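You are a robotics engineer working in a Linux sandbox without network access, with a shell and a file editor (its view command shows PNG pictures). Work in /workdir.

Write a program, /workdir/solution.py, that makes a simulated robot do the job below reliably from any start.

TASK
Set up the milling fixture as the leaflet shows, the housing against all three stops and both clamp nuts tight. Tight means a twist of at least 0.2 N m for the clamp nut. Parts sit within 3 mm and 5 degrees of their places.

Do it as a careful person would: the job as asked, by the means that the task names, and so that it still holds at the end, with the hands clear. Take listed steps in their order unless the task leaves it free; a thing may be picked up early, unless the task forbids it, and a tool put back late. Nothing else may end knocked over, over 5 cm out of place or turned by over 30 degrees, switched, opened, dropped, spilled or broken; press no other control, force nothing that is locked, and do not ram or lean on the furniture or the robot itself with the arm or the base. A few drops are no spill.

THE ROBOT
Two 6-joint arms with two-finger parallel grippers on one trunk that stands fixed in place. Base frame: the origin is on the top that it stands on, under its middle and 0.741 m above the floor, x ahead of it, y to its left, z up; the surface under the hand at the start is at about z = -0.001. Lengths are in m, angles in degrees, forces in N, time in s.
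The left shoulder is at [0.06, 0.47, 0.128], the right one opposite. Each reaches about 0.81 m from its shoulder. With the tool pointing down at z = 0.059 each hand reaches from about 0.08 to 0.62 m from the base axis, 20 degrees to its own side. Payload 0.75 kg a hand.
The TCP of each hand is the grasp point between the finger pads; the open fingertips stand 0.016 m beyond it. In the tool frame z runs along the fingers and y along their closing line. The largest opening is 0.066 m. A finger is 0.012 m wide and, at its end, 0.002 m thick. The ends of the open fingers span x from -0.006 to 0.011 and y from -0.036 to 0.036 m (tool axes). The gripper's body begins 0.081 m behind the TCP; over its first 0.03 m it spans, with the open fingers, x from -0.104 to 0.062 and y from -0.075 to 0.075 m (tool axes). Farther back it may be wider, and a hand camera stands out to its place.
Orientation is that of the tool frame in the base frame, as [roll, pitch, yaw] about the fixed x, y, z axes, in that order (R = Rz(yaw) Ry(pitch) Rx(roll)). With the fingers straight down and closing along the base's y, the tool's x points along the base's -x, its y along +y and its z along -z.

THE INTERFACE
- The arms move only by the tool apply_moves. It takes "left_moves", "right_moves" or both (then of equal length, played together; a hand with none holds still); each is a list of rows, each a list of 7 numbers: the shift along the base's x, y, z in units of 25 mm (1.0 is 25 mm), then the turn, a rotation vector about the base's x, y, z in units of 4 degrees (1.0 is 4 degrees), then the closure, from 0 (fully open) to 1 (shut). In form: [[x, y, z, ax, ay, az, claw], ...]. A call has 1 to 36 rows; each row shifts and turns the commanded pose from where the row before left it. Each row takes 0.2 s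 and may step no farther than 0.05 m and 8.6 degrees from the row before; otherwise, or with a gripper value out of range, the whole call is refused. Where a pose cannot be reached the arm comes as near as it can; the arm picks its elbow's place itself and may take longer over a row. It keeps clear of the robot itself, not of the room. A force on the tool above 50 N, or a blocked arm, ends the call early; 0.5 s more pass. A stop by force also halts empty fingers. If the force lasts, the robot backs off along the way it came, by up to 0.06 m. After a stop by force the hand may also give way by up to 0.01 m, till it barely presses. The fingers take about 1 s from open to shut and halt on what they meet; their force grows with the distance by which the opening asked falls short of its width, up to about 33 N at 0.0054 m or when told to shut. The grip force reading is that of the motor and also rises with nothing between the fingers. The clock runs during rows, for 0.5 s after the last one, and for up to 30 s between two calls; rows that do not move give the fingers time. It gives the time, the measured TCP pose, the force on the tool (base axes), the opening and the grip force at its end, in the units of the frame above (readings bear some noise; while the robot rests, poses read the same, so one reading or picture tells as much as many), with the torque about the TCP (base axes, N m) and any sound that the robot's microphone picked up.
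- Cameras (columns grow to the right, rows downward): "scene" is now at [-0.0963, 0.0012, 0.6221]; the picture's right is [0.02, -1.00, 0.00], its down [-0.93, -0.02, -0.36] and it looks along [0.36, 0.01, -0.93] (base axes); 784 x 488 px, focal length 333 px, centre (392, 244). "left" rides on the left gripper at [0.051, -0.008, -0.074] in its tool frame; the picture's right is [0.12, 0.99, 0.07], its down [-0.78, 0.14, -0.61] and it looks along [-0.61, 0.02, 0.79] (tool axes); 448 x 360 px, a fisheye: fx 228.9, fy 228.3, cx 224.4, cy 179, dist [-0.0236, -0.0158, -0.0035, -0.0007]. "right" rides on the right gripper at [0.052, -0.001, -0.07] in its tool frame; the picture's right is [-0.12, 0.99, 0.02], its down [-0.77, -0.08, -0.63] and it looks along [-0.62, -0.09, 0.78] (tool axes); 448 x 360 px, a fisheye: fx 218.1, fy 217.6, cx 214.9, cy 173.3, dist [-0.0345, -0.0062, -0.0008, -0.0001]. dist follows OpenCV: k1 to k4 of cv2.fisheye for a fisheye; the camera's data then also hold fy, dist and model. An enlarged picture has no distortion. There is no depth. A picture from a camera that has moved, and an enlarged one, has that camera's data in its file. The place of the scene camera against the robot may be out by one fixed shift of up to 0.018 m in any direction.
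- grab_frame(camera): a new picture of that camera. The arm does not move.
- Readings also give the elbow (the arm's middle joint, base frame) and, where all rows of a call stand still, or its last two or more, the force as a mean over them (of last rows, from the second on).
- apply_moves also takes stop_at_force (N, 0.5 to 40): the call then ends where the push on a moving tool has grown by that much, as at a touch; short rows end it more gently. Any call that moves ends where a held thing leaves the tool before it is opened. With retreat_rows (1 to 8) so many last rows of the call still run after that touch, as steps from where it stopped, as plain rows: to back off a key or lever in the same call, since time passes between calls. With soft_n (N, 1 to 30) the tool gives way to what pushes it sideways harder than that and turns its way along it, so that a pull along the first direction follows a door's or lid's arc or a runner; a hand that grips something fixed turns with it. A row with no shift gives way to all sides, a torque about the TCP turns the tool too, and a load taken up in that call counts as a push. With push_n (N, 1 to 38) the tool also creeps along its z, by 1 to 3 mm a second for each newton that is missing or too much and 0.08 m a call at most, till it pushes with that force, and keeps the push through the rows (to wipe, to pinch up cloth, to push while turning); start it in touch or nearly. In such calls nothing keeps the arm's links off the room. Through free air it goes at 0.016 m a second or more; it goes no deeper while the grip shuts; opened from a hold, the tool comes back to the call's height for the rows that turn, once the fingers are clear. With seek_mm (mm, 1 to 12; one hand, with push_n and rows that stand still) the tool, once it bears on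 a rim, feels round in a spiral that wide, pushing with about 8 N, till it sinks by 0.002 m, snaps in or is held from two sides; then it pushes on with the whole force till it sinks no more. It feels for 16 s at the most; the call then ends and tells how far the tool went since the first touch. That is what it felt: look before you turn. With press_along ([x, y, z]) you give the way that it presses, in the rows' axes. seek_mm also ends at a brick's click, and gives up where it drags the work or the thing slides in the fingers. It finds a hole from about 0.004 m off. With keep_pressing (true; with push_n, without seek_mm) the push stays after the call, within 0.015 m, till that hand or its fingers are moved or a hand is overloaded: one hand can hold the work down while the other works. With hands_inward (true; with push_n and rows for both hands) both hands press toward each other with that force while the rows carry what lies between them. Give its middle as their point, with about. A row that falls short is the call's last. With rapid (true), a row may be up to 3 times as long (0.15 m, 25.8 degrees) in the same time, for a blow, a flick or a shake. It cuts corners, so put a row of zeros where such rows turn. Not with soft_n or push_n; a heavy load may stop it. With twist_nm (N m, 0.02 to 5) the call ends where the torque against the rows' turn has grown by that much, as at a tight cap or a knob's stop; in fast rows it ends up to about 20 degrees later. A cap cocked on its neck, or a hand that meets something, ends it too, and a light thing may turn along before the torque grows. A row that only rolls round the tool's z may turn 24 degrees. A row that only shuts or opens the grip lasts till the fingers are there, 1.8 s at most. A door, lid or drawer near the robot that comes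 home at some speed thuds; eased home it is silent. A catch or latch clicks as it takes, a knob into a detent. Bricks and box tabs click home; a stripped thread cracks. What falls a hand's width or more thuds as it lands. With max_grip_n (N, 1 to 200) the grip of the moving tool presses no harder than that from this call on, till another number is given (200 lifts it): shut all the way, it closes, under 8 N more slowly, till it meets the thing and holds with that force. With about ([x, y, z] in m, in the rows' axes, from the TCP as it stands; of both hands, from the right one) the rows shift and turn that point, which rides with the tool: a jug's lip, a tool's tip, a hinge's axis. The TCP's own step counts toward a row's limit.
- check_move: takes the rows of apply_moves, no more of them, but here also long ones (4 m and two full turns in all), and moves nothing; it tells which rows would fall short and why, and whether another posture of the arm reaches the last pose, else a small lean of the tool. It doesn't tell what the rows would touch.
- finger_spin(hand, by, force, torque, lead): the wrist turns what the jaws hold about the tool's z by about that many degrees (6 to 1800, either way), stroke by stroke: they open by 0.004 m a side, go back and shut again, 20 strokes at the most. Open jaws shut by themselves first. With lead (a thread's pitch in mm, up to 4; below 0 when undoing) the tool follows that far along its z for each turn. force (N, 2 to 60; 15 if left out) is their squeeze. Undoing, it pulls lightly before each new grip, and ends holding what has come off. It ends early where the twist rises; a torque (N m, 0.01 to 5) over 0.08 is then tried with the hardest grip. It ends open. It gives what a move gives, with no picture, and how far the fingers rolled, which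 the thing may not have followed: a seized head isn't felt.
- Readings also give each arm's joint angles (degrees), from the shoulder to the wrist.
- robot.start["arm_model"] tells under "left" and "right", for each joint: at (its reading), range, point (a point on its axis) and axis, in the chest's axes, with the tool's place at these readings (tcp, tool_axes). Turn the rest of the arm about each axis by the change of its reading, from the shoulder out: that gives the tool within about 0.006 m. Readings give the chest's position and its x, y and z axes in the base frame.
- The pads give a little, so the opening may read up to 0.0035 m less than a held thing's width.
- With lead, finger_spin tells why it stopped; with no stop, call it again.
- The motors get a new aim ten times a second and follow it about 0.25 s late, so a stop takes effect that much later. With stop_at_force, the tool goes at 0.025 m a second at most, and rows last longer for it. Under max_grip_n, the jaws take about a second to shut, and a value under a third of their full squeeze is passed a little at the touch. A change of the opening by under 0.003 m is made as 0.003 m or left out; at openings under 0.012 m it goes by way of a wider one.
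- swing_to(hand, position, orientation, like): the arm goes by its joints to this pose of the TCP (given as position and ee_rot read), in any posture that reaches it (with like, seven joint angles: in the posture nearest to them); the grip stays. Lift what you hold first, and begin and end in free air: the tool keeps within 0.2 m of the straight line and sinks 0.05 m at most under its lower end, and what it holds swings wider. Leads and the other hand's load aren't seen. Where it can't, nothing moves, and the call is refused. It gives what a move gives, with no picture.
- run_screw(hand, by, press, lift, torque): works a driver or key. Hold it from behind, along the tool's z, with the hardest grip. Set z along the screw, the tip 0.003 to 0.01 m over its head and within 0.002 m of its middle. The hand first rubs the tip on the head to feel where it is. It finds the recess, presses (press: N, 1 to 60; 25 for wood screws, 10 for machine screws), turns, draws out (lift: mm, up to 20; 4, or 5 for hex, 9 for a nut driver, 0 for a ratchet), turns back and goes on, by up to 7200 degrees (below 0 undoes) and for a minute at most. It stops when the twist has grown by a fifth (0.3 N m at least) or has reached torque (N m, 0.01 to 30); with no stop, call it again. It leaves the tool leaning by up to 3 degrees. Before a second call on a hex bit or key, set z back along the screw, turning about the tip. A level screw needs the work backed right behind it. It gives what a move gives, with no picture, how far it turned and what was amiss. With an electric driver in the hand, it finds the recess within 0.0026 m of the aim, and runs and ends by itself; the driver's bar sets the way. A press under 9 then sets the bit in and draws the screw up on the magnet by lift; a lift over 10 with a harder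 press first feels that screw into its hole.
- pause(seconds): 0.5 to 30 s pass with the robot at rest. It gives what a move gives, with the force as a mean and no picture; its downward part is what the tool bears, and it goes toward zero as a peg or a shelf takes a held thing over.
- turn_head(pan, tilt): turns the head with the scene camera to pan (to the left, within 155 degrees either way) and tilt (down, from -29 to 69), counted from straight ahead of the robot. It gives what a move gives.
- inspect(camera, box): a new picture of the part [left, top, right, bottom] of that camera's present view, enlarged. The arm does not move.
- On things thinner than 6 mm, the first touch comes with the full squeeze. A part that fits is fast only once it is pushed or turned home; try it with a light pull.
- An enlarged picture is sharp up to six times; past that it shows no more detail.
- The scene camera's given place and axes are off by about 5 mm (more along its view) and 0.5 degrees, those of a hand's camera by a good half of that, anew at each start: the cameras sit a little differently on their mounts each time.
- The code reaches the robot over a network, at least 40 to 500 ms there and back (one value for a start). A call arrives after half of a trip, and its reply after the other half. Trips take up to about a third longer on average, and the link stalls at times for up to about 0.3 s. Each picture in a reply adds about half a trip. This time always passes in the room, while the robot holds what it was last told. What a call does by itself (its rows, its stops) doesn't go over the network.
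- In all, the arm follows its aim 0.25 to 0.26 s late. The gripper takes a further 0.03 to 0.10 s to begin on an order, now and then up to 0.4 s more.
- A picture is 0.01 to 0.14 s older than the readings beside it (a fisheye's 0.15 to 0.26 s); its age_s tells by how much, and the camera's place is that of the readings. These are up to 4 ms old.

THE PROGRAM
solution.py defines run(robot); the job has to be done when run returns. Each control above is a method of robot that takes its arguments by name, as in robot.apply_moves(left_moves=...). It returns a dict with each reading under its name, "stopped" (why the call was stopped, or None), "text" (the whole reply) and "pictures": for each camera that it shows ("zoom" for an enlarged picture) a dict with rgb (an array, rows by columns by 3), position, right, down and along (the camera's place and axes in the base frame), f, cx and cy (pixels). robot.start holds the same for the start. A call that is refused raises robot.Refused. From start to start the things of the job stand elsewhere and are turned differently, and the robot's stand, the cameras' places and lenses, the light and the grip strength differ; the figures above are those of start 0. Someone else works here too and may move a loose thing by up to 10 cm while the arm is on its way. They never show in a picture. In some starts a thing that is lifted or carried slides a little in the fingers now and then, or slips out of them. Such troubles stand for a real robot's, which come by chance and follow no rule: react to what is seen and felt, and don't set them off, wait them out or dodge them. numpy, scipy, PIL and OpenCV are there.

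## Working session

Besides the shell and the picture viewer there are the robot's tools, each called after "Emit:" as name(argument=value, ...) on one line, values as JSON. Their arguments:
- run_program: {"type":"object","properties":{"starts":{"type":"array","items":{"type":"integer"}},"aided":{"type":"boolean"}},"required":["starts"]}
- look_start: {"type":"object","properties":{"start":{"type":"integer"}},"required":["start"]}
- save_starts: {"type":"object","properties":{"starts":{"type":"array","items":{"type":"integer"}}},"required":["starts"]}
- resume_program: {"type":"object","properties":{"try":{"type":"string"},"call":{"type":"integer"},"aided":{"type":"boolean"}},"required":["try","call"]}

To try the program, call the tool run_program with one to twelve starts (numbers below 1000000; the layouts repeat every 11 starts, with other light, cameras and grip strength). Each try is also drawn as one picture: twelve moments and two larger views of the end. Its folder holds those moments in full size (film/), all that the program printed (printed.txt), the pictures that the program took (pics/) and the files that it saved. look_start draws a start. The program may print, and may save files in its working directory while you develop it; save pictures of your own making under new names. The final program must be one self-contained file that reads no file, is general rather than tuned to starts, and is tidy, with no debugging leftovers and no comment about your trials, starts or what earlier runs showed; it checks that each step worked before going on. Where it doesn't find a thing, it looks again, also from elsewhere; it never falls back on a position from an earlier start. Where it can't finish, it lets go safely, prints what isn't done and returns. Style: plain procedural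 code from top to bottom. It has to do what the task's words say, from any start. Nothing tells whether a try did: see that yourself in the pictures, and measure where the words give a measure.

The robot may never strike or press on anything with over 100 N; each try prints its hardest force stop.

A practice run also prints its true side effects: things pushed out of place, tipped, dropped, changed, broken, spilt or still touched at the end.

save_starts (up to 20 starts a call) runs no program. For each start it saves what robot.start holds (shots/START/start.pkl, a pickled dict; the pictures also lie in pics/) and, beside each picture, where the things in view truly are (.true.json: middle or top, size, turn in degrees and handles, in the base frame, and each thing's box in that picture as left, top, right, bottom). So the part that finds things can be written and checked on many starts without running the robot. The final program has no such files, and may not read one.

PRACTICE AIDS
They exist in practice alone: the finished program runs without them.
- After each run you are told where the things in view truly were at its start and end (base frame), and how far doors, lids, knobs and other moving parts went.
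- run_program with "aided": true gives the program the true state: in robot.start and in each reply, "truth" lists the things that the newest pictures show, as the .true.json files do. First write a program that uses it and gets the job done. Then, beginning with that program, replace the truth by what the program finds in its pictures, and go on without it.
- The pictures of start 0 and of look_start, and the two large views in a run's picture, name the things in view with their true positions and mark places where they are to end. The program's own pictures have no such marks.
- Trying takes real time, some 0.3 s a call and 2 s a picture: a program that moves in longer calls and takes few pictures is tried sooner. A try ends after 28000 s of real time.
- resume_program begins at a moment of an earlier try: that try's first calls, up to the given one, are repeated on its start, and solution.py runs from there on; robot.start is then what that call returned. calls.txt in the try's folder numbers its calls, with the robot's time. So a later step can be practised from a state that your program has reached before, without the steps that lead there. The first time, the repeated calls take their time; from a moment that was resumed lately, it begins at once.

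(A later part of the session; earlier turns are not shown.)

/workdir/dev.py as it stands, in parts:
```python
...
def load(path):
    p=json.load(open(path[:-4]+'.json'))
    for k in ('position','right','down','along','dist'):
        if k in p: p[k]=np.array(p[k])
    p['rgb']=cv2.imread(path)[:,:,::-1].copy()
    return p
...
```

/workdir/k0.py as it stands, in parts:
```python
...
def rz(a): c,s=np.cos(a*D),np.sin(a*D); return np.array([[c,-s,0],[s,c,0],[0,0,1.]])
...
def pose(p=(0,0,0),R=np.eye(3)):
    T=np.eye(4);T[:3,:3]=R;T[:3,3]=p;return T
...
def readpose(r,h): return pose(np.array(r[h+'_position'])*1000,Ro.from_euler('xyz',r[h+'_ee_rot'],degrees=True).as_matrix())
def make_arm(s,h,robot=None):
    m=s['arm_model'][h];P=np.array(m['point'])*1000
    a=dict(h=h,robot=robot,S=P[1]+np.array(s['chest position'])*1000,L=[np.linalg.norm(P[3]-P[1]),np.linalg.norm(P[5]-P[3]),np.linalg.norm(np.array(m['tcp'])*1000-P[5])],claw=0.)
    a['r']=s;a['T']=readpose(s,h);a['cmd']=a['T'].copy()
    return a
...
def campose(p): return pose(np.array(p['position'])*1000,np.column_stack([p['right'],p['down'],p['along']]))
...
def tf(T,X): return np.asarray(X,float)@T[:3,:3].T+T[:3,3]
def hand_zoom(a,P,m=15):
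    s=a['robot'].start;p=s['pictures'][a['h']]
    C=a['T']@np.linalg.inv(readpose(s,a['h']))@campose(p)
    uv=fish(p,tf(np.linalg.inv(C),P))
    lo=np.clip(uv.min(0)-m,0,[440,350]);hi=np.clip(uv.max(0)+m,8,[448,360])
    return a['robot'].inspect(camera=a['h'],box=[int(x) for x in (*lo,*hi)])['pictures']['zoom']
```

View /workdir/v/a.png

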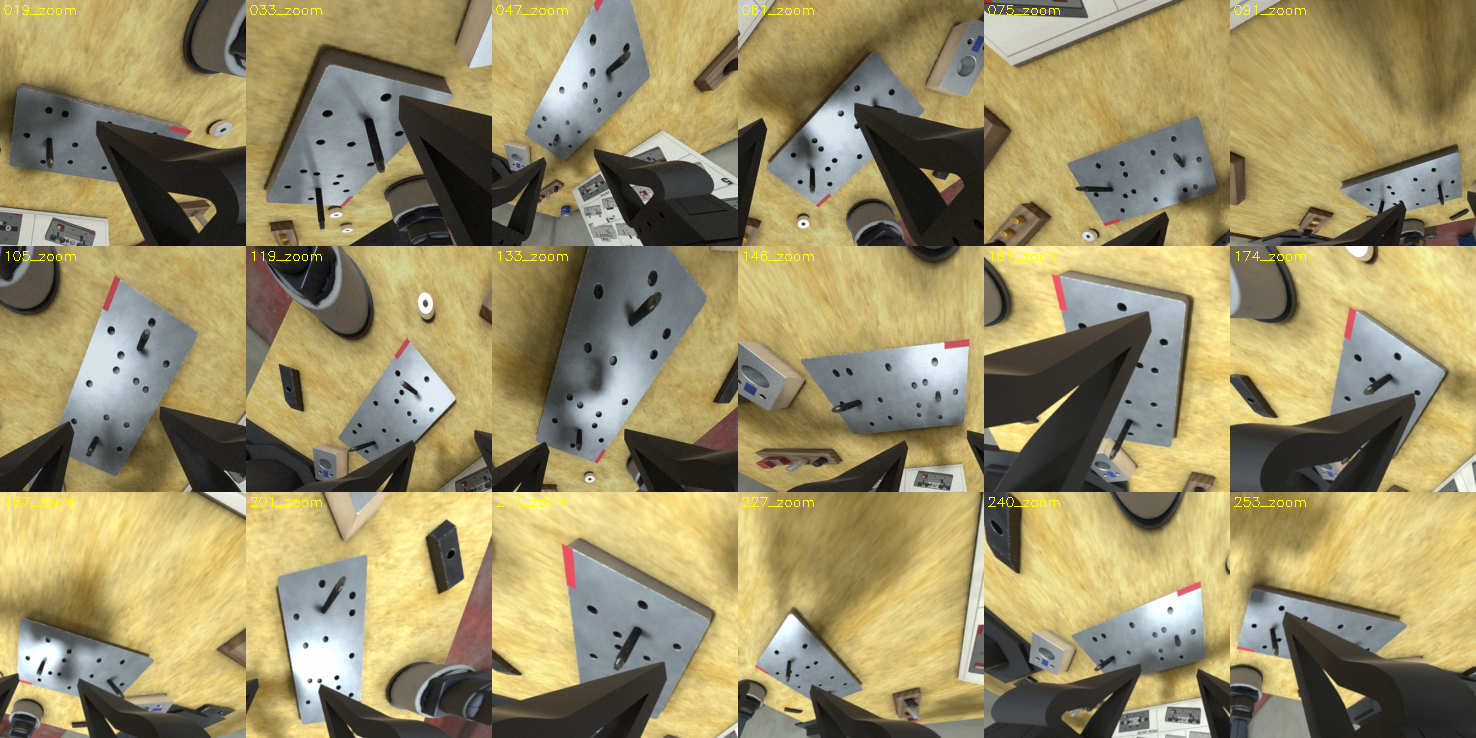

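```bash
cd /workdir && cat > v0.py <<'EOF'
from k0 import *
from scipy.optimize import least_squares
from scipy import ndimage as ndi
inv=np.linalg.inv
HOLES=np.array([(-118,0),(118,0),(-82,48),(82,48),(-82,-48),(0,-48),(70,-48),(94,-48),(-38,18),(-38,-18),(38,0),(-34,38),(34,38),(-60,-21)],float)
H3=np.c_[HOLES,np.zeros(14)]
def proj(p,X): 
    z=np.maximum(X[...,2],1e-3)
    return np.stack([p['cx']-.5+p['f']*X[...,0]/z,p['cy']-.5+p['f']*X[...,1]/z],-1)
def samp(img,uv):
    uv=np.clip(uv,-5,5000).astype('f4')
    return cv2.remap(img,uv[...,0],uv[...,1],cv2.INTER_LINEAR,borderMode=cv2.BORDER_CONSTANT,borderValue=0)
def rect(p,img,M,w,h,res):
    u,v=np.meshgrid(np.arange(-w,w,res),np.arange(-h,h,res))
    return samp(img,proj(p,tf(M,np.stack([u,v,0*u],-1))))
def blobs(p,M,w=220,h=150):
    g=np.log(p['rgb'].astype('f4').mean(2)+10)
    im=rect(p,g,M,w,h,1.)
    im=cv2.GaussianBlur(im,(0,0),.8)
    inner=cv2.GaussianBlur(im,(0,0),2.0)
    ring=np.sort([np.roll(im,(int(round(9*np.sin(t))),int(round(9*np.cos(t)))),(0,1)) for t in np.arange(12)*np.pi/6],0)
    sc=cv2.GaussianBlur(ring[:3].mean(0)-inner,(0,0),1.2)
    y,x=np.nonzero((sc==ndi.maximum_filter(sc,9))&(sc>.1))
    o=np.argsort(-sc[y,x])[:30]
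    return np.c_[x-w,y-h][o].astype(float)
def se3(x): return pose(x[:3],Ro.from_rotvec(np.asarray(x[3:6])*D).as_matrix())
def log3(T): return np.r_[T[:3,3],Ro.from_matrix(T[:3,:3]).as_rotvec()/D]
def solve(p,M,P,uv):
    f=lambda x:np.r_[(proj(p,tf(M@se3(x),P))-uv).ravel(),x*[.01,.01,.01,.03,.03,.03]]
    r=least_squares(f,np.zeros(6),loss='soft_l1',f_scale=.5)
    return M@se3(r.x),np.sqrt(np.mean(r.fun[:-6]**2))
def rims(p,M,R=5.5,win=2.5):
    g=p['rgb'].astype('f4').mean(2);out=[]
    t=np.arange(32)*np.pi/16;n=np.c_[np.cos(t),np.sin(t),0*t];rr=np.arange(R-win,R+win,.1)
    for i,h in enumerate(H3):
        uv=proj(p,tf(M,h+n[:,None]*rr[None,:,None]))
        if uv.min()<1 or (uv.max((0,1))>np.array(g.shape[::-1])-2).any(): continue
        pr=samp(g,uv);d=ndi.gaussian_filter1d(pr,3,axis=1,order=1,mode='nearest')
        k=d.argmax(1);r=rr[k];A=np.c_[n[:,:2],np.ones(32)];w=((k>0)&(k<len(rr)-1))*1.
        w0=w.copy()
        for _ in range(5):
            x=np.linalg.lstsq(A*w[:,None],r*w,rcond=None)[0];e=A@x-r;w=w0/(1+(e/.3)**2)
        if (np.abs(e)<.5).sum()>=24 and abs(x[2]-R)<.8: out.append((i,h+[x[0],x[1],0],x[2]))
    return out
def locate(p,M):
    B=blobs(p,M)
    if len(B)<5: return None
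    b=B[:,0]+1j*B[:,1];h=HOLES[:,0]+1j*HOLES[:,1]
    i,j=np.nonzero(np.abs(h[:,None]-b[None])<70)
    a1,a2=np.triu_indices(len(i),1);ok=np.abs(h[i[a1]]-h[i[a2]])>60;a1,a2=a1[ok],a2[ok]
    k=(b[j[a1]]-b[j[a2]])/(h[i[a1]]-h[i[a2]]);t=b[j[a1]]-k*h[i[a1]];ok=np.abs(k-1)<.25;k,t=k[ok],t[ok]
    if not len(k): return None
    d=np.abs((k[:,None]*h+t[:,None])[:,:,None]-b)
    best=np.exp(-(d.min(2)/5)**2).sum(1).argmax();d=d[best];m=d.min(1)<6
    if m.sum()<5: return None
    uv=proj(p,tf(M,np.c_[B,np.zeros(len(B))]))[d.argmin(1)]
    M,_=solve(p,M,H3[m],uv[m])
    for win in(3,2):
        o=rims(p,M,win=win)
        if len(o)<5: return None
        idx=[x[0] for x in o];uv=proj(p,tf(M,np.array([x[1] for x in o])))
        M,e=solve(p,M,H3[idx],uv)
    return M,e,idx,uv,np.mean([x[2] for x in o])
EOF
cat > t1.py <<'EOF'
from v0 import *
allobs={}
for run in('008_start7','008_start4','008_start10'):
    s,L=pickle.load(open(f'runs/{run}/log.pkl','rb'))
    pl=[t for t in s['truth'] if t['name']=='fixture plate'][0];sc=pl['size'][0]/.28
    W=pose([pl['centre'][0]*1000,pl['centre'][1]*1000,pl['foot_top_z'][0]*1000+18*sc],rz(pl['yaw']))
    obs=[]
    for h,r,cmd,p in L:
        M=inv(campose(p))@W;M[:3,3]/=sc
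        o=locate(p,M)
        if o and len(o[2])>=7 and o[1]<.5: obs.append((h,r,cmd,{k:v for k,v in p.items() if k!='rgb'},*o))
    print(run,len(obs),np.percentile([o[5] for o in obs],[50,90,100]),np.mean([o[8] for o in obs]))
    allobs[run]=(s,W,sc,obs)
    res=[[] for _ in HOLES]
    for h,r,cmd,p,M,e,idx,uv,_ in obs:
        C=inv(M);d=np.c_[(uv-[p['cx']-.5,p['cy']-.5])/p['f'],np.ones(len(uv))]@C[:3,:3].T
        X=C[:3,3]-d*C[2,3]/d[:,2:]
        for i,x in zip(idx,X): res[i].append(x[:2])
    print(np.array([np.median(r,0) for r in res]).T)
pickle.dump(allobs,open('obs.pkl','wb'))
EOF
time python3 t1.py
```

```text
008_start7 51 [0.07 0.1  0.2 ] 5.132552054575285
[[-118.01  118.01  -82.01   82.    -82.     -0.02   70.01   93.98  -37.96  -37.96   37.97  -33.99   33.99  -60.02]
 [   0.03    0.     48.03   48.02  -48.01  -47.99  -47.98  -48.02   18.    -18.     -0.03   37.99   38.01  -20.97]]
008_start4 75 [0.07 0.11 0.21] 5.194858361133111
[[-118.01  118.01  -82.02   82.    -81.98   -0.01   69.98   94.    -38.    -37.97   37.98  -34.     33.99  -59.97]
 [  -0.     -0.01   48.01   48.02  -48.    -47.99  -48.    -48.03   18.01  -18.01   -0.     38.     37.98  -21.01]]
008_start10 69 [0.07 0.11 0.4 ] 5.161635794336911
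[[-118.01  118.02  -82.01   82.    -81.99   -0.03   69.98   94.01  -37.98  -37.98   37.97  -34.     33.98  -59.99]
 [  -0.01   -0.     48.01   48.01  -47.99  -47.99  -48.    -48.02   18.    -18.     -0.02   38.     38.01  -21.02]]
real	0m13.750s
user	0m12.271s
sys	0m1.302s
```

```bash
cd /workdir && cat > t2.py <<'EOF'
from v0 import *
allobs=pickle.load(open('obs.pkl','rb'))
def frames(a,q):
    R1=rz(q[0]);R2=R1@ry(q[1]);R3=R2@ry(q[2]);R4=R3@rz(q[3]);R5=R4@ry(q[4]);R6=R5@rz(q[5])
    e=a['S']+a['L'][0]*R2[:,2];w=e+a['L'][1]*R3[:,2]
    return np.array([R1[:,2],R1[:,1],R1[:,1],R3[:,2],R4[:,1],R5[:,2]]),np.array([a['S'],a['S'],e,w,w,w]),R6
def grav(a,q):
    ax,pt,R=frames(a,q)
    ms=[(1,.8,(pt[1]+pt[2])/2),(2,.75,(pt[2]+pt[3])/2),(5,1.0,pt[3]+R@[-5,0,80])]
    return np.array([sum(m*9.81e-3*np.cross(c-pt[j],[0,0,-1])@ax[j] for k,m,c in ms if k>=j) for j in range(6)])
for run,(s,W,sc,obs) in allobs.items():
  for h in('left','right'):
    a=make_arm(s,h);O=[o for o in obs if o[0]==h and len(o[6])>=9]
    mount=inv(readpose(s,h))@campose(s['pictures'][h])
    Q=np.array([ik(a,readpose(o[1],h)) for o in O]);G=np.array([grav(a,q) for q in Q]);E=np.array([ik(a,o[2]) for o in O])-Q;E-=np.median(E,0)
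    Cs=[]
    for o in O:
        M=o[4].copy();M[:3,3]*=sc;Cs.append(W@inv(M))
    raw=np.array([np.r_[(C@inv(mount))[:3,3]-readpose(o[1],h)[:3,3],log3(C@inv(campose(o[3])))[3:]] for C,o in zip(Cs,O)])
    print(run,h,len(O),'raw',raw.mean(0),raw.std(0))
    print('  mountvar',np.std([log3(inv(mount)@inv(readpose(o[1],h))@campose(o[3])) for o in O],0))
    for name,use in(('off',[1,1,0,0,0,0]),('+comp',[1,1,1,0,0,0]),('+base',[1,1,1,1,0,0]),('+lash',[1,1,1,1,1,0]),('+gain',[1,1,1,1,0,1]),('all',[1,1,1,1,1,1])):
        sig=np.r_[[3]*6,[4]*3,[.5]*3,[1]*6,[5]*3,[.5]*3,[.5]*6,[1]*6]*np.repeat(use,6)
        def f(x):
            y=x*sig
            r=[log3(inv(C@inv(mount))@se3(y[18:24])@fk(a,q+y[:6]+y[12:18]*g+y[24:30]*np.tanh(e*8)+y[30:36]*(q-Q.mean(0))/60)@se3(y[6:12]))*[1,1,1,4,4,4] for q,g,e,C in zip(Q,G,E,Cs)]
            return np.r_[np.ravel(r),x*.5]
        r=least_squares(f,np.zeros(36),max_nfev=6);y=r.x*sig
        print('  ',name,r.fun[:-36].reshape(-1,6).std(0)/[1,1,1,4,4,4])
    print(y.reshape(-1,6))
EOF
time python3 t2.py
```

```text
008_start7 left 8 raw [-3.27 -2.95  0.58  0.2  -0.51  1.14] [4.16 3.73 0.81 0.36 0.37 0.12]
  mountvar [0.15 0.14 0.06 0.06 0.02 0.03]
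   off [0.52 0.24 0.44 0.15 0.22 0.05]
   +comp [0.51 0.27 0.29 0.13 0.21 0.04]
   +base [0.34 0.3  0.33 0.11 0.2  0.03]
   +lash [0.38 0.3  0.3  0.08 0.18 0.03]
   +gain [0.37 0.26 0.25 0.09 0.17 0.03]
   all [0.37 0.28 0.25 0.08 0.17 0.03]
[[-0.09  0.5  -2.55  0.59 -0.58 -0.99]
 [ 7.52  0.06 -0.84 -0.35  0.1  -0.03]
 [-0.    0.05  0.4  -0.21  0.26 -0.  ]
 [-2.7   3.67  2.48  0.25 -0.09  0.26]
 [-0.02 -0.01  0.02 -0.01  0.07  0.03]
 [-0.56 -0.68  0.38 -0.23  0.16 -0.  ]]
008_start7 right 29 raw [-0.52  0.29 -1.03 -0.13 -1.05  1.94] [2.85 4.88 0.81 0.21 0.19 0.13]
  mountvar [0.13 0.12 0.16 0.05 0.04 0.04]
   off [0.43 0.39 0.31 0.12 0.16 0.05]
   +comp [0.43 0.38 0.31 0.12 0.16 0.05]
   +base [0.38 0.26 0.26 0.11 0.15 0.04]
   +lash [0.38 0.26 0.24 0.11 0.16 0.04]
   +gain [0.39 0.25 0.26 0.11 0.15 0.04]
   all [0.39 0.26 0.25 0.1  0.15 0.04]
[[ 0.52  0.24 -0.22 -0.77 -0.64 -1.19]
 [ 3.55  4.71 -1.96  0.05 -0.02 -0.03]
 [ 0.    0.01  0.06 -0.01  0.49 -0.01]
 [ 0.97 -1.18 -1.67 -0.07 -0.2   0.08]
 [ 0.   -0.01  0.    0.02  0.    0.01]
 [ 0.01 -0.03  0.12 -0.02  0.21 -0.  ]]
008_start4 left 35 raw [-0.89 -8.23 -0.32  0.26 -6.12 -1.82] [4.01 3.32 2.76 0.74 0.39 0.72]
  mountvar [0.16 0.16 0.2  0.03 0.04 0.04]
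   off [0.64 0.88 0.41 0.26 0.12 0.09]
   +comp [0.62 0.86 0.44 0.26 0.13 0.08]
   +base [0.25 0.29 0.27 0.11 0.12 0.05]
   +lash [0.25 0.28 0.27 0.11 0.11 0.05]
   +gain [0.21 0.26 0.26 0.11 0.12 0.05]
   all [0.23 0.25 0.25 0.11 0.11 0.05]
[[-2.3   0.9  -0.09  5.78 -2.38 -1.2 ]
 [ 2.38  2.67 -3.82  0.3  -0.18 -0.03]
 [-0.   -0.11  0.09 -0.1  -0.1   0.01]
 [-4.11 -2.89 -4.2   0.06 -0.24  0.25]
 [-0.01  0.01  0.01  0.01  0.05 -0.01]
 [-0.12  0.45 -0.22 -0.29 -0.19 -0.01]]
008_start4 right 28 raw [  0.01   0.99 -10.72  -0.5   -1.41  -0.36] [2.16 2.26 0.82 0.45 0.33 0.16]
  mountvar [0.17 0.16 0.12 0.03 0.04 0.03]
   off [0.29 0.38 0.38 0.13 0.13 0.07]
   +comp [0.26 0.38 0.22 0.14 0.12 0.06]
   +base [0.27 0.31 0.2  0.13 0.12 0.06]
   +lash [0.28 0.3  0.19 0.13 0.11 0.06]
   +gain [0.28 0.3  0.2  0.13 0.12 0.06]
   all [0.29 0.31 0.19 0.13 0.11 0.06]
[[ 0.39 -0.18  0.43 -1.44 -0.08  0.83]
 [-3.2   0.16  8.48  0.38 -0.15  0.02]
 [-0.    0.02 -0.08  0.14  0.24 -0.01]
 [-0.6   1.46 -1.91  0.03 -0.02 -0.02]
 [ 0.01 -0.01  0.    0.04  0.03  0.01]
 [-0.13 -0.19 -0.   -0.2   0.06  0.  ]]
008_start10 left 37 raw [ 3.11  4.42 -3.62  1.38 -0.03 -0.16] [2.29 1.7  0.95 0.14 0.21 0.19]
  mountvar [0.16 0.16 0.14 0.04 0.05 0.04]
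   off [0.34 0.44 0.51 0.14 0.09 0.05]
   +comp [0.32 0.43 0.22 0.12 0.09 0.05]
   +base [0.21 0.25 0.21 0.09 0.08 0.04]
   +lash [0.2  0.25 0.21 0.08 0.08 0.04]
   +gain [0.21 0.25 0.21 0.08 0.08 0.04]
   all [0.2  0.25 0.2  0.08 0.08 0.04]
[[ 0.05  0.57 -0.49  0.4   1.09 -0.1 ]
 [ 2.59  1.4   0.14 -0.    0.08 -0.  ]
 [-0.    0.01  0.1   0.21 -0.    0.  ]
 [ 3.23  0.93  0.54 -0.25 -0.3  -0.25]
 [ 0.   -0.02 -0.01 -0.01 -0.01 -0.  ]
 [-0.09 -0.23  0.07 -0.04 -0.01 -0.01]]
008_start10 right 22 raw [ 2.92 -1.71 -8.43 -1.93 -1.61  0.9 ] [2.81 2.86 1.19 0.27 0.32 0.39]
  mountvar [0.19 0.16 0.19 0.06 0.03 0.04]
   off [0.56 0.51 0.83 0.08 0.2  0.06]
   +comp [0.56 0.5  0.39 0.11 0.19 0.07]
   +base [0.5  0.3  0.28 0.09 0.17 0.07]
   +lash [0.49 0.31 0.28 0.08 0.17 0.07]
   +gain [0.51 0.31 0.26 0.08 0.16 0.07]
   all [0.5  0.32 0.26 0.08 0.16 0.07]
[[ 0.45  0.41  0.39 -2.3   1.05 -0.04]
 [-3.08 -2.03  6.77  0.02  0.12 -0.  ]
 [-0.   -0.04 -0.07  0.26  0.46 -0.02]
 [ 1.08  3.44 -0.01  0.19 -0.05  0.14]
 [-0.03 -0.    0.01  0.02  0.04 -0.  ]
 [ 0.07  0.04 -0.17 -0.43 -0.03  0.01]]
real	0m27.086s
user	0m26.318s
sys	0m0.132s
```

```bash
cd /workdir
mkdir -p src && cat > src/a_base.py <<'EOF'
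"""Set up the milling fixture as the leaflet shows.

Lengths are in mm and angles in degrees; poses are 4x4 matrices in the base frame.
Shapes are given at nominal size; their common scale is measured at each start.
"""
import itertools

import cv2
import numpy as np
from numpy.linalg import inv, norm
from scipy import ndimage
from scipy.optimize import least_squares
from scipy.spatial.transform import Rotation

DEG = np.pi / 180
UP = np.array([0.0, 0.0, 1.0])


# ---------------------------------------------------------------- poses

def rot_x(angle):
    c, s = np.cos(angle * DEG), np.sin(angle * DEG)
    return np.array([[1, 0, 0], [0, c, -s], [0, s, c]])


def rot_y(angle):
    c, s = np.cos(angle * DEG), np.sin(angle * DEG)
    return np.array([[c, 0, s], [0, 1, 0], [-s, 0, c]])


def rot_z(angle):
    c, s = np.cos(angle * DEG), np.sin(angle * DEG)
    return np.array([[c, -s, 0], [s, c, 0], [0, 0, 1]])


def pose(position=(0, 0, 0), rotation=np.eye(3)):
    T = np.eye(4)
    T[:3, :3], T[:3, 3] = rotation, position
    return T


def from_vector(v):
    return pose(v[:3], cv2.Rodrigues(np.asarray(v[3:6], float) * DEG)[0])


def to_vector(T):
    return np.r_[T[:3, 3], Rotation.from_matrix(T[:3, :3]).as_rotvec() / DEG]


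def apply(T, points):
    return np.asarray(points, float) @ T[:3, :3].T + T[:3, 3]


def shifted(T, step):
    return pose(T[:3, 3] + step, T[:3, :3])


def unit(v):
    return v / (norm(v, axis=-1, keepdims=True) + 1e-12)


def angle_between(a, b):
    return np.arccos(np.clip(unit(a) @ unit(b), -1, 1)) / DEG


def heading(v):
    return np.arctan2(v[1], v[0]) / DEG


def wrapped(angle):
    return (angle + 180) % 360 - 180
EOF
cat > src/c_arm.py <<'EOF'
# ---------------------------------------------------------------- the arms

# Joints: waist, shoulder from the vertical, elbow from straight, forearm roll, wrist pitch, wrist roll.
JOINT_LOW = np.array([-150, -80, 22, -100, 14, -170])
JOINT_HIGH = np.array([150, 78, 160, 100, 120, 170])
# Spread of an arm's errors: joint zeros, joint flex per N m, place of its foot, seat of its camera.
ERROR_SPREAD = np.array([3, 2, 2, 4, 3, 3, 0, .08, .15, .3, .4, 0,
                         3, 3, 3, .3, .3, .1, 3.5, 3, 4.5, .35, .35, .35])


def forward(arm, q):
    waist = rot_z(q[0])
    forearm = waist @ rot_y(q[1] + q[2])
    tool = forearm @ rot_z(q[3]) @ rot_y(q[4]) @ rot_z(q[5])
    links = np.column_stack([(waist @ rot_y(q[1]))[:, 2], forearm[:, 2], tool[:, 2]])
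    return pose(arm["shoulder"] + links @ arm["links"], tool)


def inverse(arm, T):
    upper, fore, hand = arm["links"]
    wrist = T[:3, 3] - hand * T[:3, 2] - arm["shoulder"]
    elbow = np.arccos(np.clip((wrist @ wrist - upper ** 2 - fore ** 2) / (2 * upper * fore), -1, 1))
    lean = np.arctan2(norm(wrist[:2]), wrist[2]) - np.arctan2(fore * np.sin(elbow), upper + fore * np.cos(elbow))
    M = (rot_z(heading(wrist)) @ rot_y((lean + elbow) / DEG)).T @ T[:3, :3]
    return np.array([heading(wrist) * DEG, lean, elbow, np.arctan2(M[1, 2], M[0, 2]),
                     np.arccos(np.clip(M[2, 2], -1, 1)), np.arctan2(M[2, 1], -M[2, 0])]) / DEG


def weight_torques(q):
    """Rough torque of the arm's own weight on each joint, in N m."""
    forearm = rot_y(q[1] + q[2])
    rolled = forearm @ rot_z(q[3])
    hand = (rolled @ rot_y(q[4]))[:, 2]
    wrist = 0.8 * np.array([-hand[1], hand[0], 0])
    elbow = wrist[1] + 4.0 * forearm[0, 2]
    return np.array([0, elbow + 6.5 * np.sin(q[1] * DEG), elbow, wrist @ forearm[:, 2], wrist @ rolled[:, 1], 0])


def true_pose(arm, q, errors):
    return from_vector(errors[12:18]) @ forward(arm, q + errors[:6] + errors[6:12] * weight_torques(q))


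def joints_for(arm, T):
    """The joint readings at which the tool truly stands at T."""
    errors = arm["errors"]
    q = inverse(arm, inv(from_vector(errors[12:18])) @ T) - errors[:6]
    q[5] = wrapped(q[5])
    return q - errors[6:12] * weight_torques(q)


def joint_margin(q):
    return min((q - JOINT_LOW).min(), (JOINT_HIGH - q).min())


def tool_pose(arm):
    return true_pose(arm, arm["joints"], arm["errors"])


def camera_seat(arm):
    return from_vector(arm["errors"][18:]) @ arm["mount"]


def read_pose(reading, side):
    turn = Rotation.from_euler("xyz", reading[side + "_ee_rot"], degrees=True).as_matrix()
    return pose(np.array(reading[side + "_position"]) * 1000, turn)


def given_camera(picture):
    return pose(np.array(picture["position"]) * 1000, Rotation.from_matrix(
        np.column_stack([picture["right"], picture["down"], picture["along"]])).as_matrix())


def make_arm(robot, side):
    start = robot.start
    model = start["arm_model"][side]
    points = np.array([model["point"][1], model["point"][3], model["point"][5], model["tcp"]]) * 1000
    arm = {"robot": robot, "side": side, "shoulder": points[0] + np.array(start["chest position"]) * 1000,
           "links": norm(np.diff(points, axis=0), axis=1), "errors": np.zeros(24), "claw": 0.0,
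           "command": read_pose(start, side), "slack": np.zeros(6), "lens": start["pictures"][side],
           "mount": inv(read_pose(start, side)) @ given_camera(start["pictures"][side])}
    take_reading(arm, start)
    return arm


def take_reading(arm, reply):
    side = arm["side"]
    arm["reply"] = reply
    arm["joints"] = inverse(arm, read_pose(reply, side))
    arm["width"] = reply[side + "_grip_width"] * 1000
    arm["force"] = np.array(reply[side + "_ft_force"])


def dead_band(q):
    """How far each joint's command may lead it before friction lets it move."""
    return np.array([.3, .25, .4, .2, .18, .25]) + np.array([0, .045, .02, 0, 0, 0]) * np.abs(weight_torques(q))


def play(arm, commands, **options):
    """Send commanded poses as rows. Tells whether all of them ran."""
    for first in range(0, len(commands), 36):
        lead = inverse(arm, arm["command"]) - arm["joints"]
        rows = []
        for T in commands[first:first + 36]:
            turn = to_vector(pose(rotation=T[:3, :3] @ arm["command"][:3, :3].T))[3:]
            rows.append([float(v) for v in (*(T[:3, 3] - arm["command"][:3, 3]) / 25, *turn / 4, arm["claw"])])
            arm["command"] = T
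        take_reading(arm, arm["robot"].apply_moves(**{arm["side"] + "_moves": rows}, **options))
        if arm["reply"]["stopped"]:
            log("STOP", arm["side"], arm["reply"]["stopped"])  #DBG
            arm["command"] = forward(arm, arm["joints"] + lead)
            return False
        band = dead_band(arm["joints"])
        arm["slack"] = np.clip(arm["slack"] + inverse(arm, arm["command"]) - arm["joints"] - lead, -band, band)
    return True


def route(arm, start, goal, stride):
    """Poses from start to goal that go round the shoulder and keep the wrist within its range."""
    q0, q1 = inverse(arm, start), inverse(arm, goal)
    ends = [T[:3, 3] - arm["shoulder"] for T in (start, goal)]
    c0, c1 = (np.array([norm(p[:2]), heading(p), p[2]]) for p in ends)
    for count in itertools.count(max(1, int(norm(ends[1] - ends[0]) / stride))):
        poses = [start]
        for t in np.arange(1, count + 1) / count:
            reach, azimuth, height = c0 + (c1 - c0) * t
            poses.append(pose(arm["shoulder"] + rot_z(azimuth) @ [reach, 0, height],
                              forward(arm, q0 + (q1 - q0) * t)[:3, :3]))
        steps = np.array([to_vector(inv(a) @ b) for a, b in zip(poses, poses[1:])])
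        if norm(steps[:, :3], axis=1).max() <= stride and norm(steps[:, 3:], axis=1).max() <= 8.4:
            return poses[1:]


def sag(q):
    return np.array([0, .14, .3, 1.0, 1.0, 0]) * weight_torques(q)


def move(arm, goals, stride=45, **options):
    """Go through true tool poses, allowing for the sag and the friction of the joints."""
    q, slack, command = arm["joints"], arm["slack"], arm["command"]
    offset = inverse(arm, command) - q - slack + sag(q)
    commands = []
    for goal in goals:
        target = joints_for(arm, goal)
        slack = np.where(np.abs(target - q) > 0.05, np.sign(target - q) * dead_band(target), slack)
        end = forward(arm, target + offset + slack - sag(target))
        commands += route(arm, command, end, stride)
        q, command = target, end
    return play(arm, commands, **options)


def settle(arm, goal, tolerance, point=(0, 0, 10), tries=5):
    """Correct till a point of the tool is where the goal has it. Gives the miss that is left."""
    for attempt in range(tries + 1):
        miss = apply(goal, point) - apply(tool_pose(arm), point)
        trace("settle", arm["side"], attempt, miss, joints_for(arm, goal) - arm["joints"])  #DBG
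        if attempt == tries or norm(miss / tolerance) < 1 or not move(arm, [goal], stride=4):
            return miss


def set_opening(arm, width, **options):
    arm["claw"] = float(np.clip(1 - width / 66, 0, 1))
    return play(arm, [arm["command"]], **options)


def pointing_down(position, yaw=0):
    return pose(position, rot_z(yaw) @ rot_y(180))


def park(arm):
    """Raise the hand and take it to its own side, out of the scene camera's way."""
    goal = pointing_down([270, 0.85 * arm["shoulder"][1], 270])
    here = tool_pose(arm)
    if norm(here[:3, 3] - goal[:3, 3]) > 40:
        move(arm, [shifted(here, UP * np.clip(170 - here[2, 3], 20, 200)), goal])
EOF
cat > src/d_cam.py <<'EOF'
# ---------------------------------------------------------------- pictures

def project(view, points):
    """Pixels of base-frame points in a view."""
    X = apply(inv(view["pose"]), points)
    return X[..., :2] / np.maximum(X[..., 2:], 1e-3) * view["f"] + [view["cx"] - .5, view["cy"] - .5]


def rays(view, pixels):
    xy = (np.asarray(pixels, float) - [view["cx"] - .5, view["cy"] - .5]) / view["f"]
    return np.concatenate([xy, np.ones_like(xy[..., :1])], -1) @ view["pose"][:3, :3].T


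def sample(image, pixels):
    pixels = np.clip(pixels, -9, 9999).astype(np.float32)
    return cv2.remap(image, pixels[..., 0], pixels[..., 1], cv2.INTER_LINEAR, borderMode=cv2.BORDER_REPLICATE)


def in_picture(view, pixels, margin=2):
    return ((pixels >= margin) & (pixels <= np.array(view["rgb"].shape[1::-1]) - 1 - margin)).all(-1)


def enlarge(robot, camera, lens, points):
    """An enlarged picture that holds the given points of the camera's own frame."""
    radius = norm(points[:, :2], axis=1, keepdims=True) + 1e-9
    angle = np.minimum(np.arctan2(radius, points[:, 2:]), 1.4)
    if "dist" in lens:
        spread = angle * (1 + sum(k * angle ** (2 * i + 2) for i, k in enumerate(lens["dist"])))
    else:
        spread = np.tan(angle)
    pixels = points[:, :2] / radius * spread * lens["f"] + [lens["cx"], lens["cy"]]
    size = np.array(lens["rgb"].shape[1::-1])
    low = np.clip(pixels.min(0), 0, size - 24)
    high = np.clip(pixels.max(0) + 1, low + 24, size)
    view = dict(robot.inspect(camera=camera, box=[int(v) for v in (*low, *high)])["pictures"]["zoom"])
    view["tone"] = np.log(view["rgb"].astype(np.float32) + 20)
    return view


def hand_view(arm, points):
    camera = tool_pose(arm) @ camera_seat(arm)
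    view = enlarge(arm["robot"], arm["side"], arm["lens"], apply(inv(camera), points))
    view.update(pose=camera, tool=tool_pose(arm), width=arm["width"])
    keep_view(view, arm)  #DBG
    return view


def scene_view(job, points):
    view = enlarge(job["robot"], "scene", job["lens"], apply(inv(job["camera"]), points))
    view["pose"] = job["camera"]
    keep_view(view, None)  #DBG
    return view


def box_corners(low, high):
    return np.array(list(itertools.product(*zip(low, high))), float)


# ---------------------------------------------------------------- the plate's holes as a measuring mark

def dark_spots(view, plate, reach):
    """Hole-sized dark spots in the plane of the plate's top, in the plate's frame."""
    u, v = np.meshgrid(np.arange(-reach[0], reach[0]), np.arange(-reach[1], reach[1]))
    pixels = project(view, apply(plate, np.dstack([u, v, 0 * u])))
    flat = cv2.GaussianBlur(sample(view["tone"].mean(2), pixels), (0, 0), .8)
    around = np.sort([np.roll(flat, np.round(rot_z(a)[:2, 0] * 9).astype(int), (0, 1)) for a in range(0, 360, 30)], 0)
    score = cv2.GaussianBlur(around[:3].mean(0) - cv2.GaussianBlur(flat, (0, 0), 2), (0, 0), 1.2)
    peaks = (score == ndimage.maximum_filter(score, 9)) & (score > .08) & in_picture(view, pixels)
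    return (u[peaks] + 1j * v[peaks])[np.argsort(-score[peaks])[:40]]


def match_holes(view, plate, reach, turn):
    """Pair dark spots with the hole pattern, turned by no more than the given angle. Gives holes and pixels."""
    spots, holes = dark_spots(view, plate, reach), HOLES[:, 0] + 1j * HOLES[:, 1]
    first, second = np.nonzero(~np.eye(len(spots), dtype=bool))
    best = 0, np.zeros((0, 3)), np.zeros((0, 2))
    for a, b in itertools.combinations(holes, 2):
        factor = (spots[first] - spots[second]) / (a - b)
        fits = (np.abs(np.log(np.abs(factor))) < .2) & (np.abs(np.angle(factor)) <= turn * DEG)
        if abs(a - b) < 60 or not fits.any():
            continue
        gaps = np.abs((factor[fits, None] * (holes - a) + spots[first[fits], None])[:, :, None] - spots)
        votes = np.exp(-(gaps.min(2) / 4) ** 2).sum(1)
        if votes.max() > best[0]:
            gaps = gaps[votes.argmax()]
            seen = spots[gaps.argmin(1)[gaps.min(1) < 6]]
            pixels = project(view, apply(plate, np.c_[seen.real, seen.imag, 0 * seen.real]))
            best = votes.max(), HOLES[gaps.min(1) < 6], pixels
    return best[1:]


def hole_rims(view, plate, window):
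    """Fit a circle to each open hole's rim. Gives the holes and the pixels of their middles."""
    grey = view["rgb"].astype(np.float32).mean(2)
    out = np.array([rot_z(a)[:, 0] for a in np.arange(32) * 11.25])
    radii = np.arange(HOLE_RADIUS - window, HOLE_RADIUS + window, .1)
    basis = np.c_[out[:, :2], np.ones(32)]
    holes, middles = [], []
    for hole in HOLES:
        pixels = project(view, apply(plate, hole + out[:, None] * radii[:, None]))
        if not in_picture(view, pixels).all():
            continue
        steepest = ndimage.gaussian_filter1d(sample(grey, pixels), 3, order=1, mode="nearest").argmax(1)
        weights = usable = (steepest > 0) * (steepest < len(radii) - 1) * 1.0
        for _ in range(5):
            circle = np.linalg.lstsq(basis * weights[:, None], radii[steepest] * weights, rcond=None)[0]
            off = basis @ circle - radii[steepest]
            weights = usable / (1 + (off / .3) ** 2)
        if (np.abs(off) < .6).sum() >= 23 and abs(circle[2] - HOLE_RADIUS) < .7:
            holes.append(hole)
            middles.append(hole + [circle[0], circle[1], 0])
    return np.reshape(holes, (-1, 3)), project(view, apply(plate, np.reshape(middles, (-1, 3))))


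def fit_points(view, guess, points, pixels, spread):
    """The pose near the guess that shows the points at the pixels, its covariance and the misfit in pixels."""
    def misfit(x):
        return np.r_[(project(view, apply(guess @ from_vector(x), points)) - pixels).ravel() / .2, x / spread]
    fit = least_squares(misfit, np.zeros(6), loss="soft_l1", f_scale=3)
    return guess @ from_vector(fit.x), inv(fit.jac.T @ fit.jac), np.median(np.abs(fit.fun[:-6])) * .2


def sight_plate(view, plate, scale, reach=(220, 150), turn=20):
    """The camera's pose in the frame of the nominal-size plate, with its covariance; None if it isn't seen."""
    view = dict(view, pose=resized(inv(plate) @ view["pose"], 1 / scale))
    loose = np.array([300, 300, 100, 8, 8, 200])
    holes, pixels = match_holes(view, pose(), reach, turn)
    if len(holes) < 6:
        return None
    sight = rays(view, pixels)
    flat = view["pose"][:2, 3] - sight[:, :2] * view["pose"][2, 3] / sight[:, 2:]
    factor, middle = np.polyfit(holes[:, :2] @ [1, 1j], flat @ [1, 1j], 1)
    found = pose([middle.real, middle.imag, 0], rot_z(np.angle(factor) / DEG))
    for window in (3, 2):
        found = fit_points(view, found, holes, pixels, loose)[0]
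        holes, pixels = hole_rims(view, found, window)
        if len(holes) < 6:
            return None
    found, covariance, misfit = fit_points(view, found, holes, pixels, loose)
    return (inv(found) @ view["pose"], covariance) if misfit < .3 else None


def resized(T, factor):
    return pose(T[:3, 3] * factor, T[:3, :3])
EOF
cat > src/b_shapes.py <<'EOF'
HOLES = np.array([(u, v, 0) for u, v in (
    (-118, 0), (118, 0), (-82, 48), (82, 48), (-82, -48), (0, -48), (70, -48), (94, -48),
    (-38, 18), (-38, -18), (38, 0), (-34, 38), (34, 38), (-60, -21))], float)
HOLE_RADIUS = 5.17
EOF
cat > src/dbg.py <<'EOF'
import pickle, time, os
np.set_printoptions(precision=2, suppress=True, linewidth=220)
DBG = {"n": 0, "t": 0.0, "t0": time.time(), "truth": None, "job": None}
def _fmt(a): return " ".join("%.2f" % x if isinstance(x, (float, np.floating)) else str(x) for x in a)
def log(*a):
    with open("log.txt", "a") as f: f.write("[%d %.0fs] %s\n" % (DBG["n"], DBG["t"], _fmt(a)))
def trace(*a): log("   .", *a)
def keep_view(view, arm):
    view["id"] = DBG["n"]
    os.makedirs("views", exist_ok=True)
    d = {k: v for k, v in view.items() if k not in ("rgb", "tone")}
    if arm: d.update(joints=arm["joints"], side=arm["side"], mount=arm["mount"], errors=arm["errors"], held=arm.get("held"))
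    job = DBG["job"]
    if job: d["job"] = {k: v for k, v in job.items() if k not in ("robot", "arms", "lens", "sights")}
    pickle.dump(d, open("views/%03d.pkl" % DBG["n"], "wb"))
class Spy:
    def __init__(s, r): s.r = r; s.start = r.start; s.Refused = r.Refused; DBG["truth"] = r.start.get("truth")
    def __getattr__(s, k):
        def f(**kw):
            out = getattr(s.r, k)(**kw)
            DBG["n"] += 1; DBG["t"] = out.get("t", DBG["t"])
            if out.get("truth"): DBG["truth"] = out["truth"]
            if k != "inspect":
                with open("calls.pkl", "ab") as fh: pickle.dump((DBG["n"], k, kw, {a: b for a, b in out.items() if a != "pictures"}), fh)
            return out
        return f
def truth(name): return [t for t in DBG["truth"] or [] if t["name"] == name]
EOF
cat > build.py <<'EOF'
import sys,glob,re
final='--final' in sys.argv
extra=[a for a in sys.argv[1:] if not a.startswith('--')]
files=sorted(f for f in glob.glob('/workdir/src/?_*.py'))
text='\n\n'.join(open(f).read() for f in files)
if final: text=''.join(l for l in text.splitlines(True) if not l.rstrip().endswith('#DBG'))
else: text+='\n\n'+open('/workdir/src/dbg.py').read()
open('/workdir/lib.py','w').write(text) if not final else None
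for e in extra: text+='\n\n'+open(e).read()
compile(text,'solution.py','exec')
open('/workdir/solution.py','w').write(text)
EOF
cat > x1.py <<'EOF'
def run(robot):
    robot=Spy(robot)
    A=[make_arm(robot,h) for h in('left','right')]
    for a in A: park(a)
    robot.turn_head(pan=0,tilt=66)
    lens=robot.grab_frame(camera='scene')['pictures']['scene']
    job=dict(robot=robot,lens=lens,camera=given_camera(lens))
    scene_view(job,box_corners((20,-290,14),(380,290,14)))
    for x in (-150,140):
        for y in (-600,-240,120):
            scene_view(job,box_corners((x,y,0),(x+350,y+460,30)))
    scene_view(job,box_corners((300,-350,0),(500,350,200)))
    for a in A:
        move(a,[pointing_down([270,a['shoulder'][1]*.7,200])])
        for w in (66,30,0,66):
            set_opening(a,w); play(a,[a['command']])
            hand_view(a,apply(tool_pose(a),box_corners((-10,-45,-30),(10,45,20))))
        park(a)
    robot.turn_head(pan=0,tilt=45)
    lens=robot.grab_frame(camera='scene')['pictures']['scene']
    job=dict(robot=robot,lens=lens,camera=given_camera(lens))
    scene_view(job,[[300,-350,0],[300,350,0],[600,-380,280],[600,400,280]])
    log('real',time.time()-DBG['t0'])
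EOF
python3 build.py x1.py
```

```text
(no output)
```

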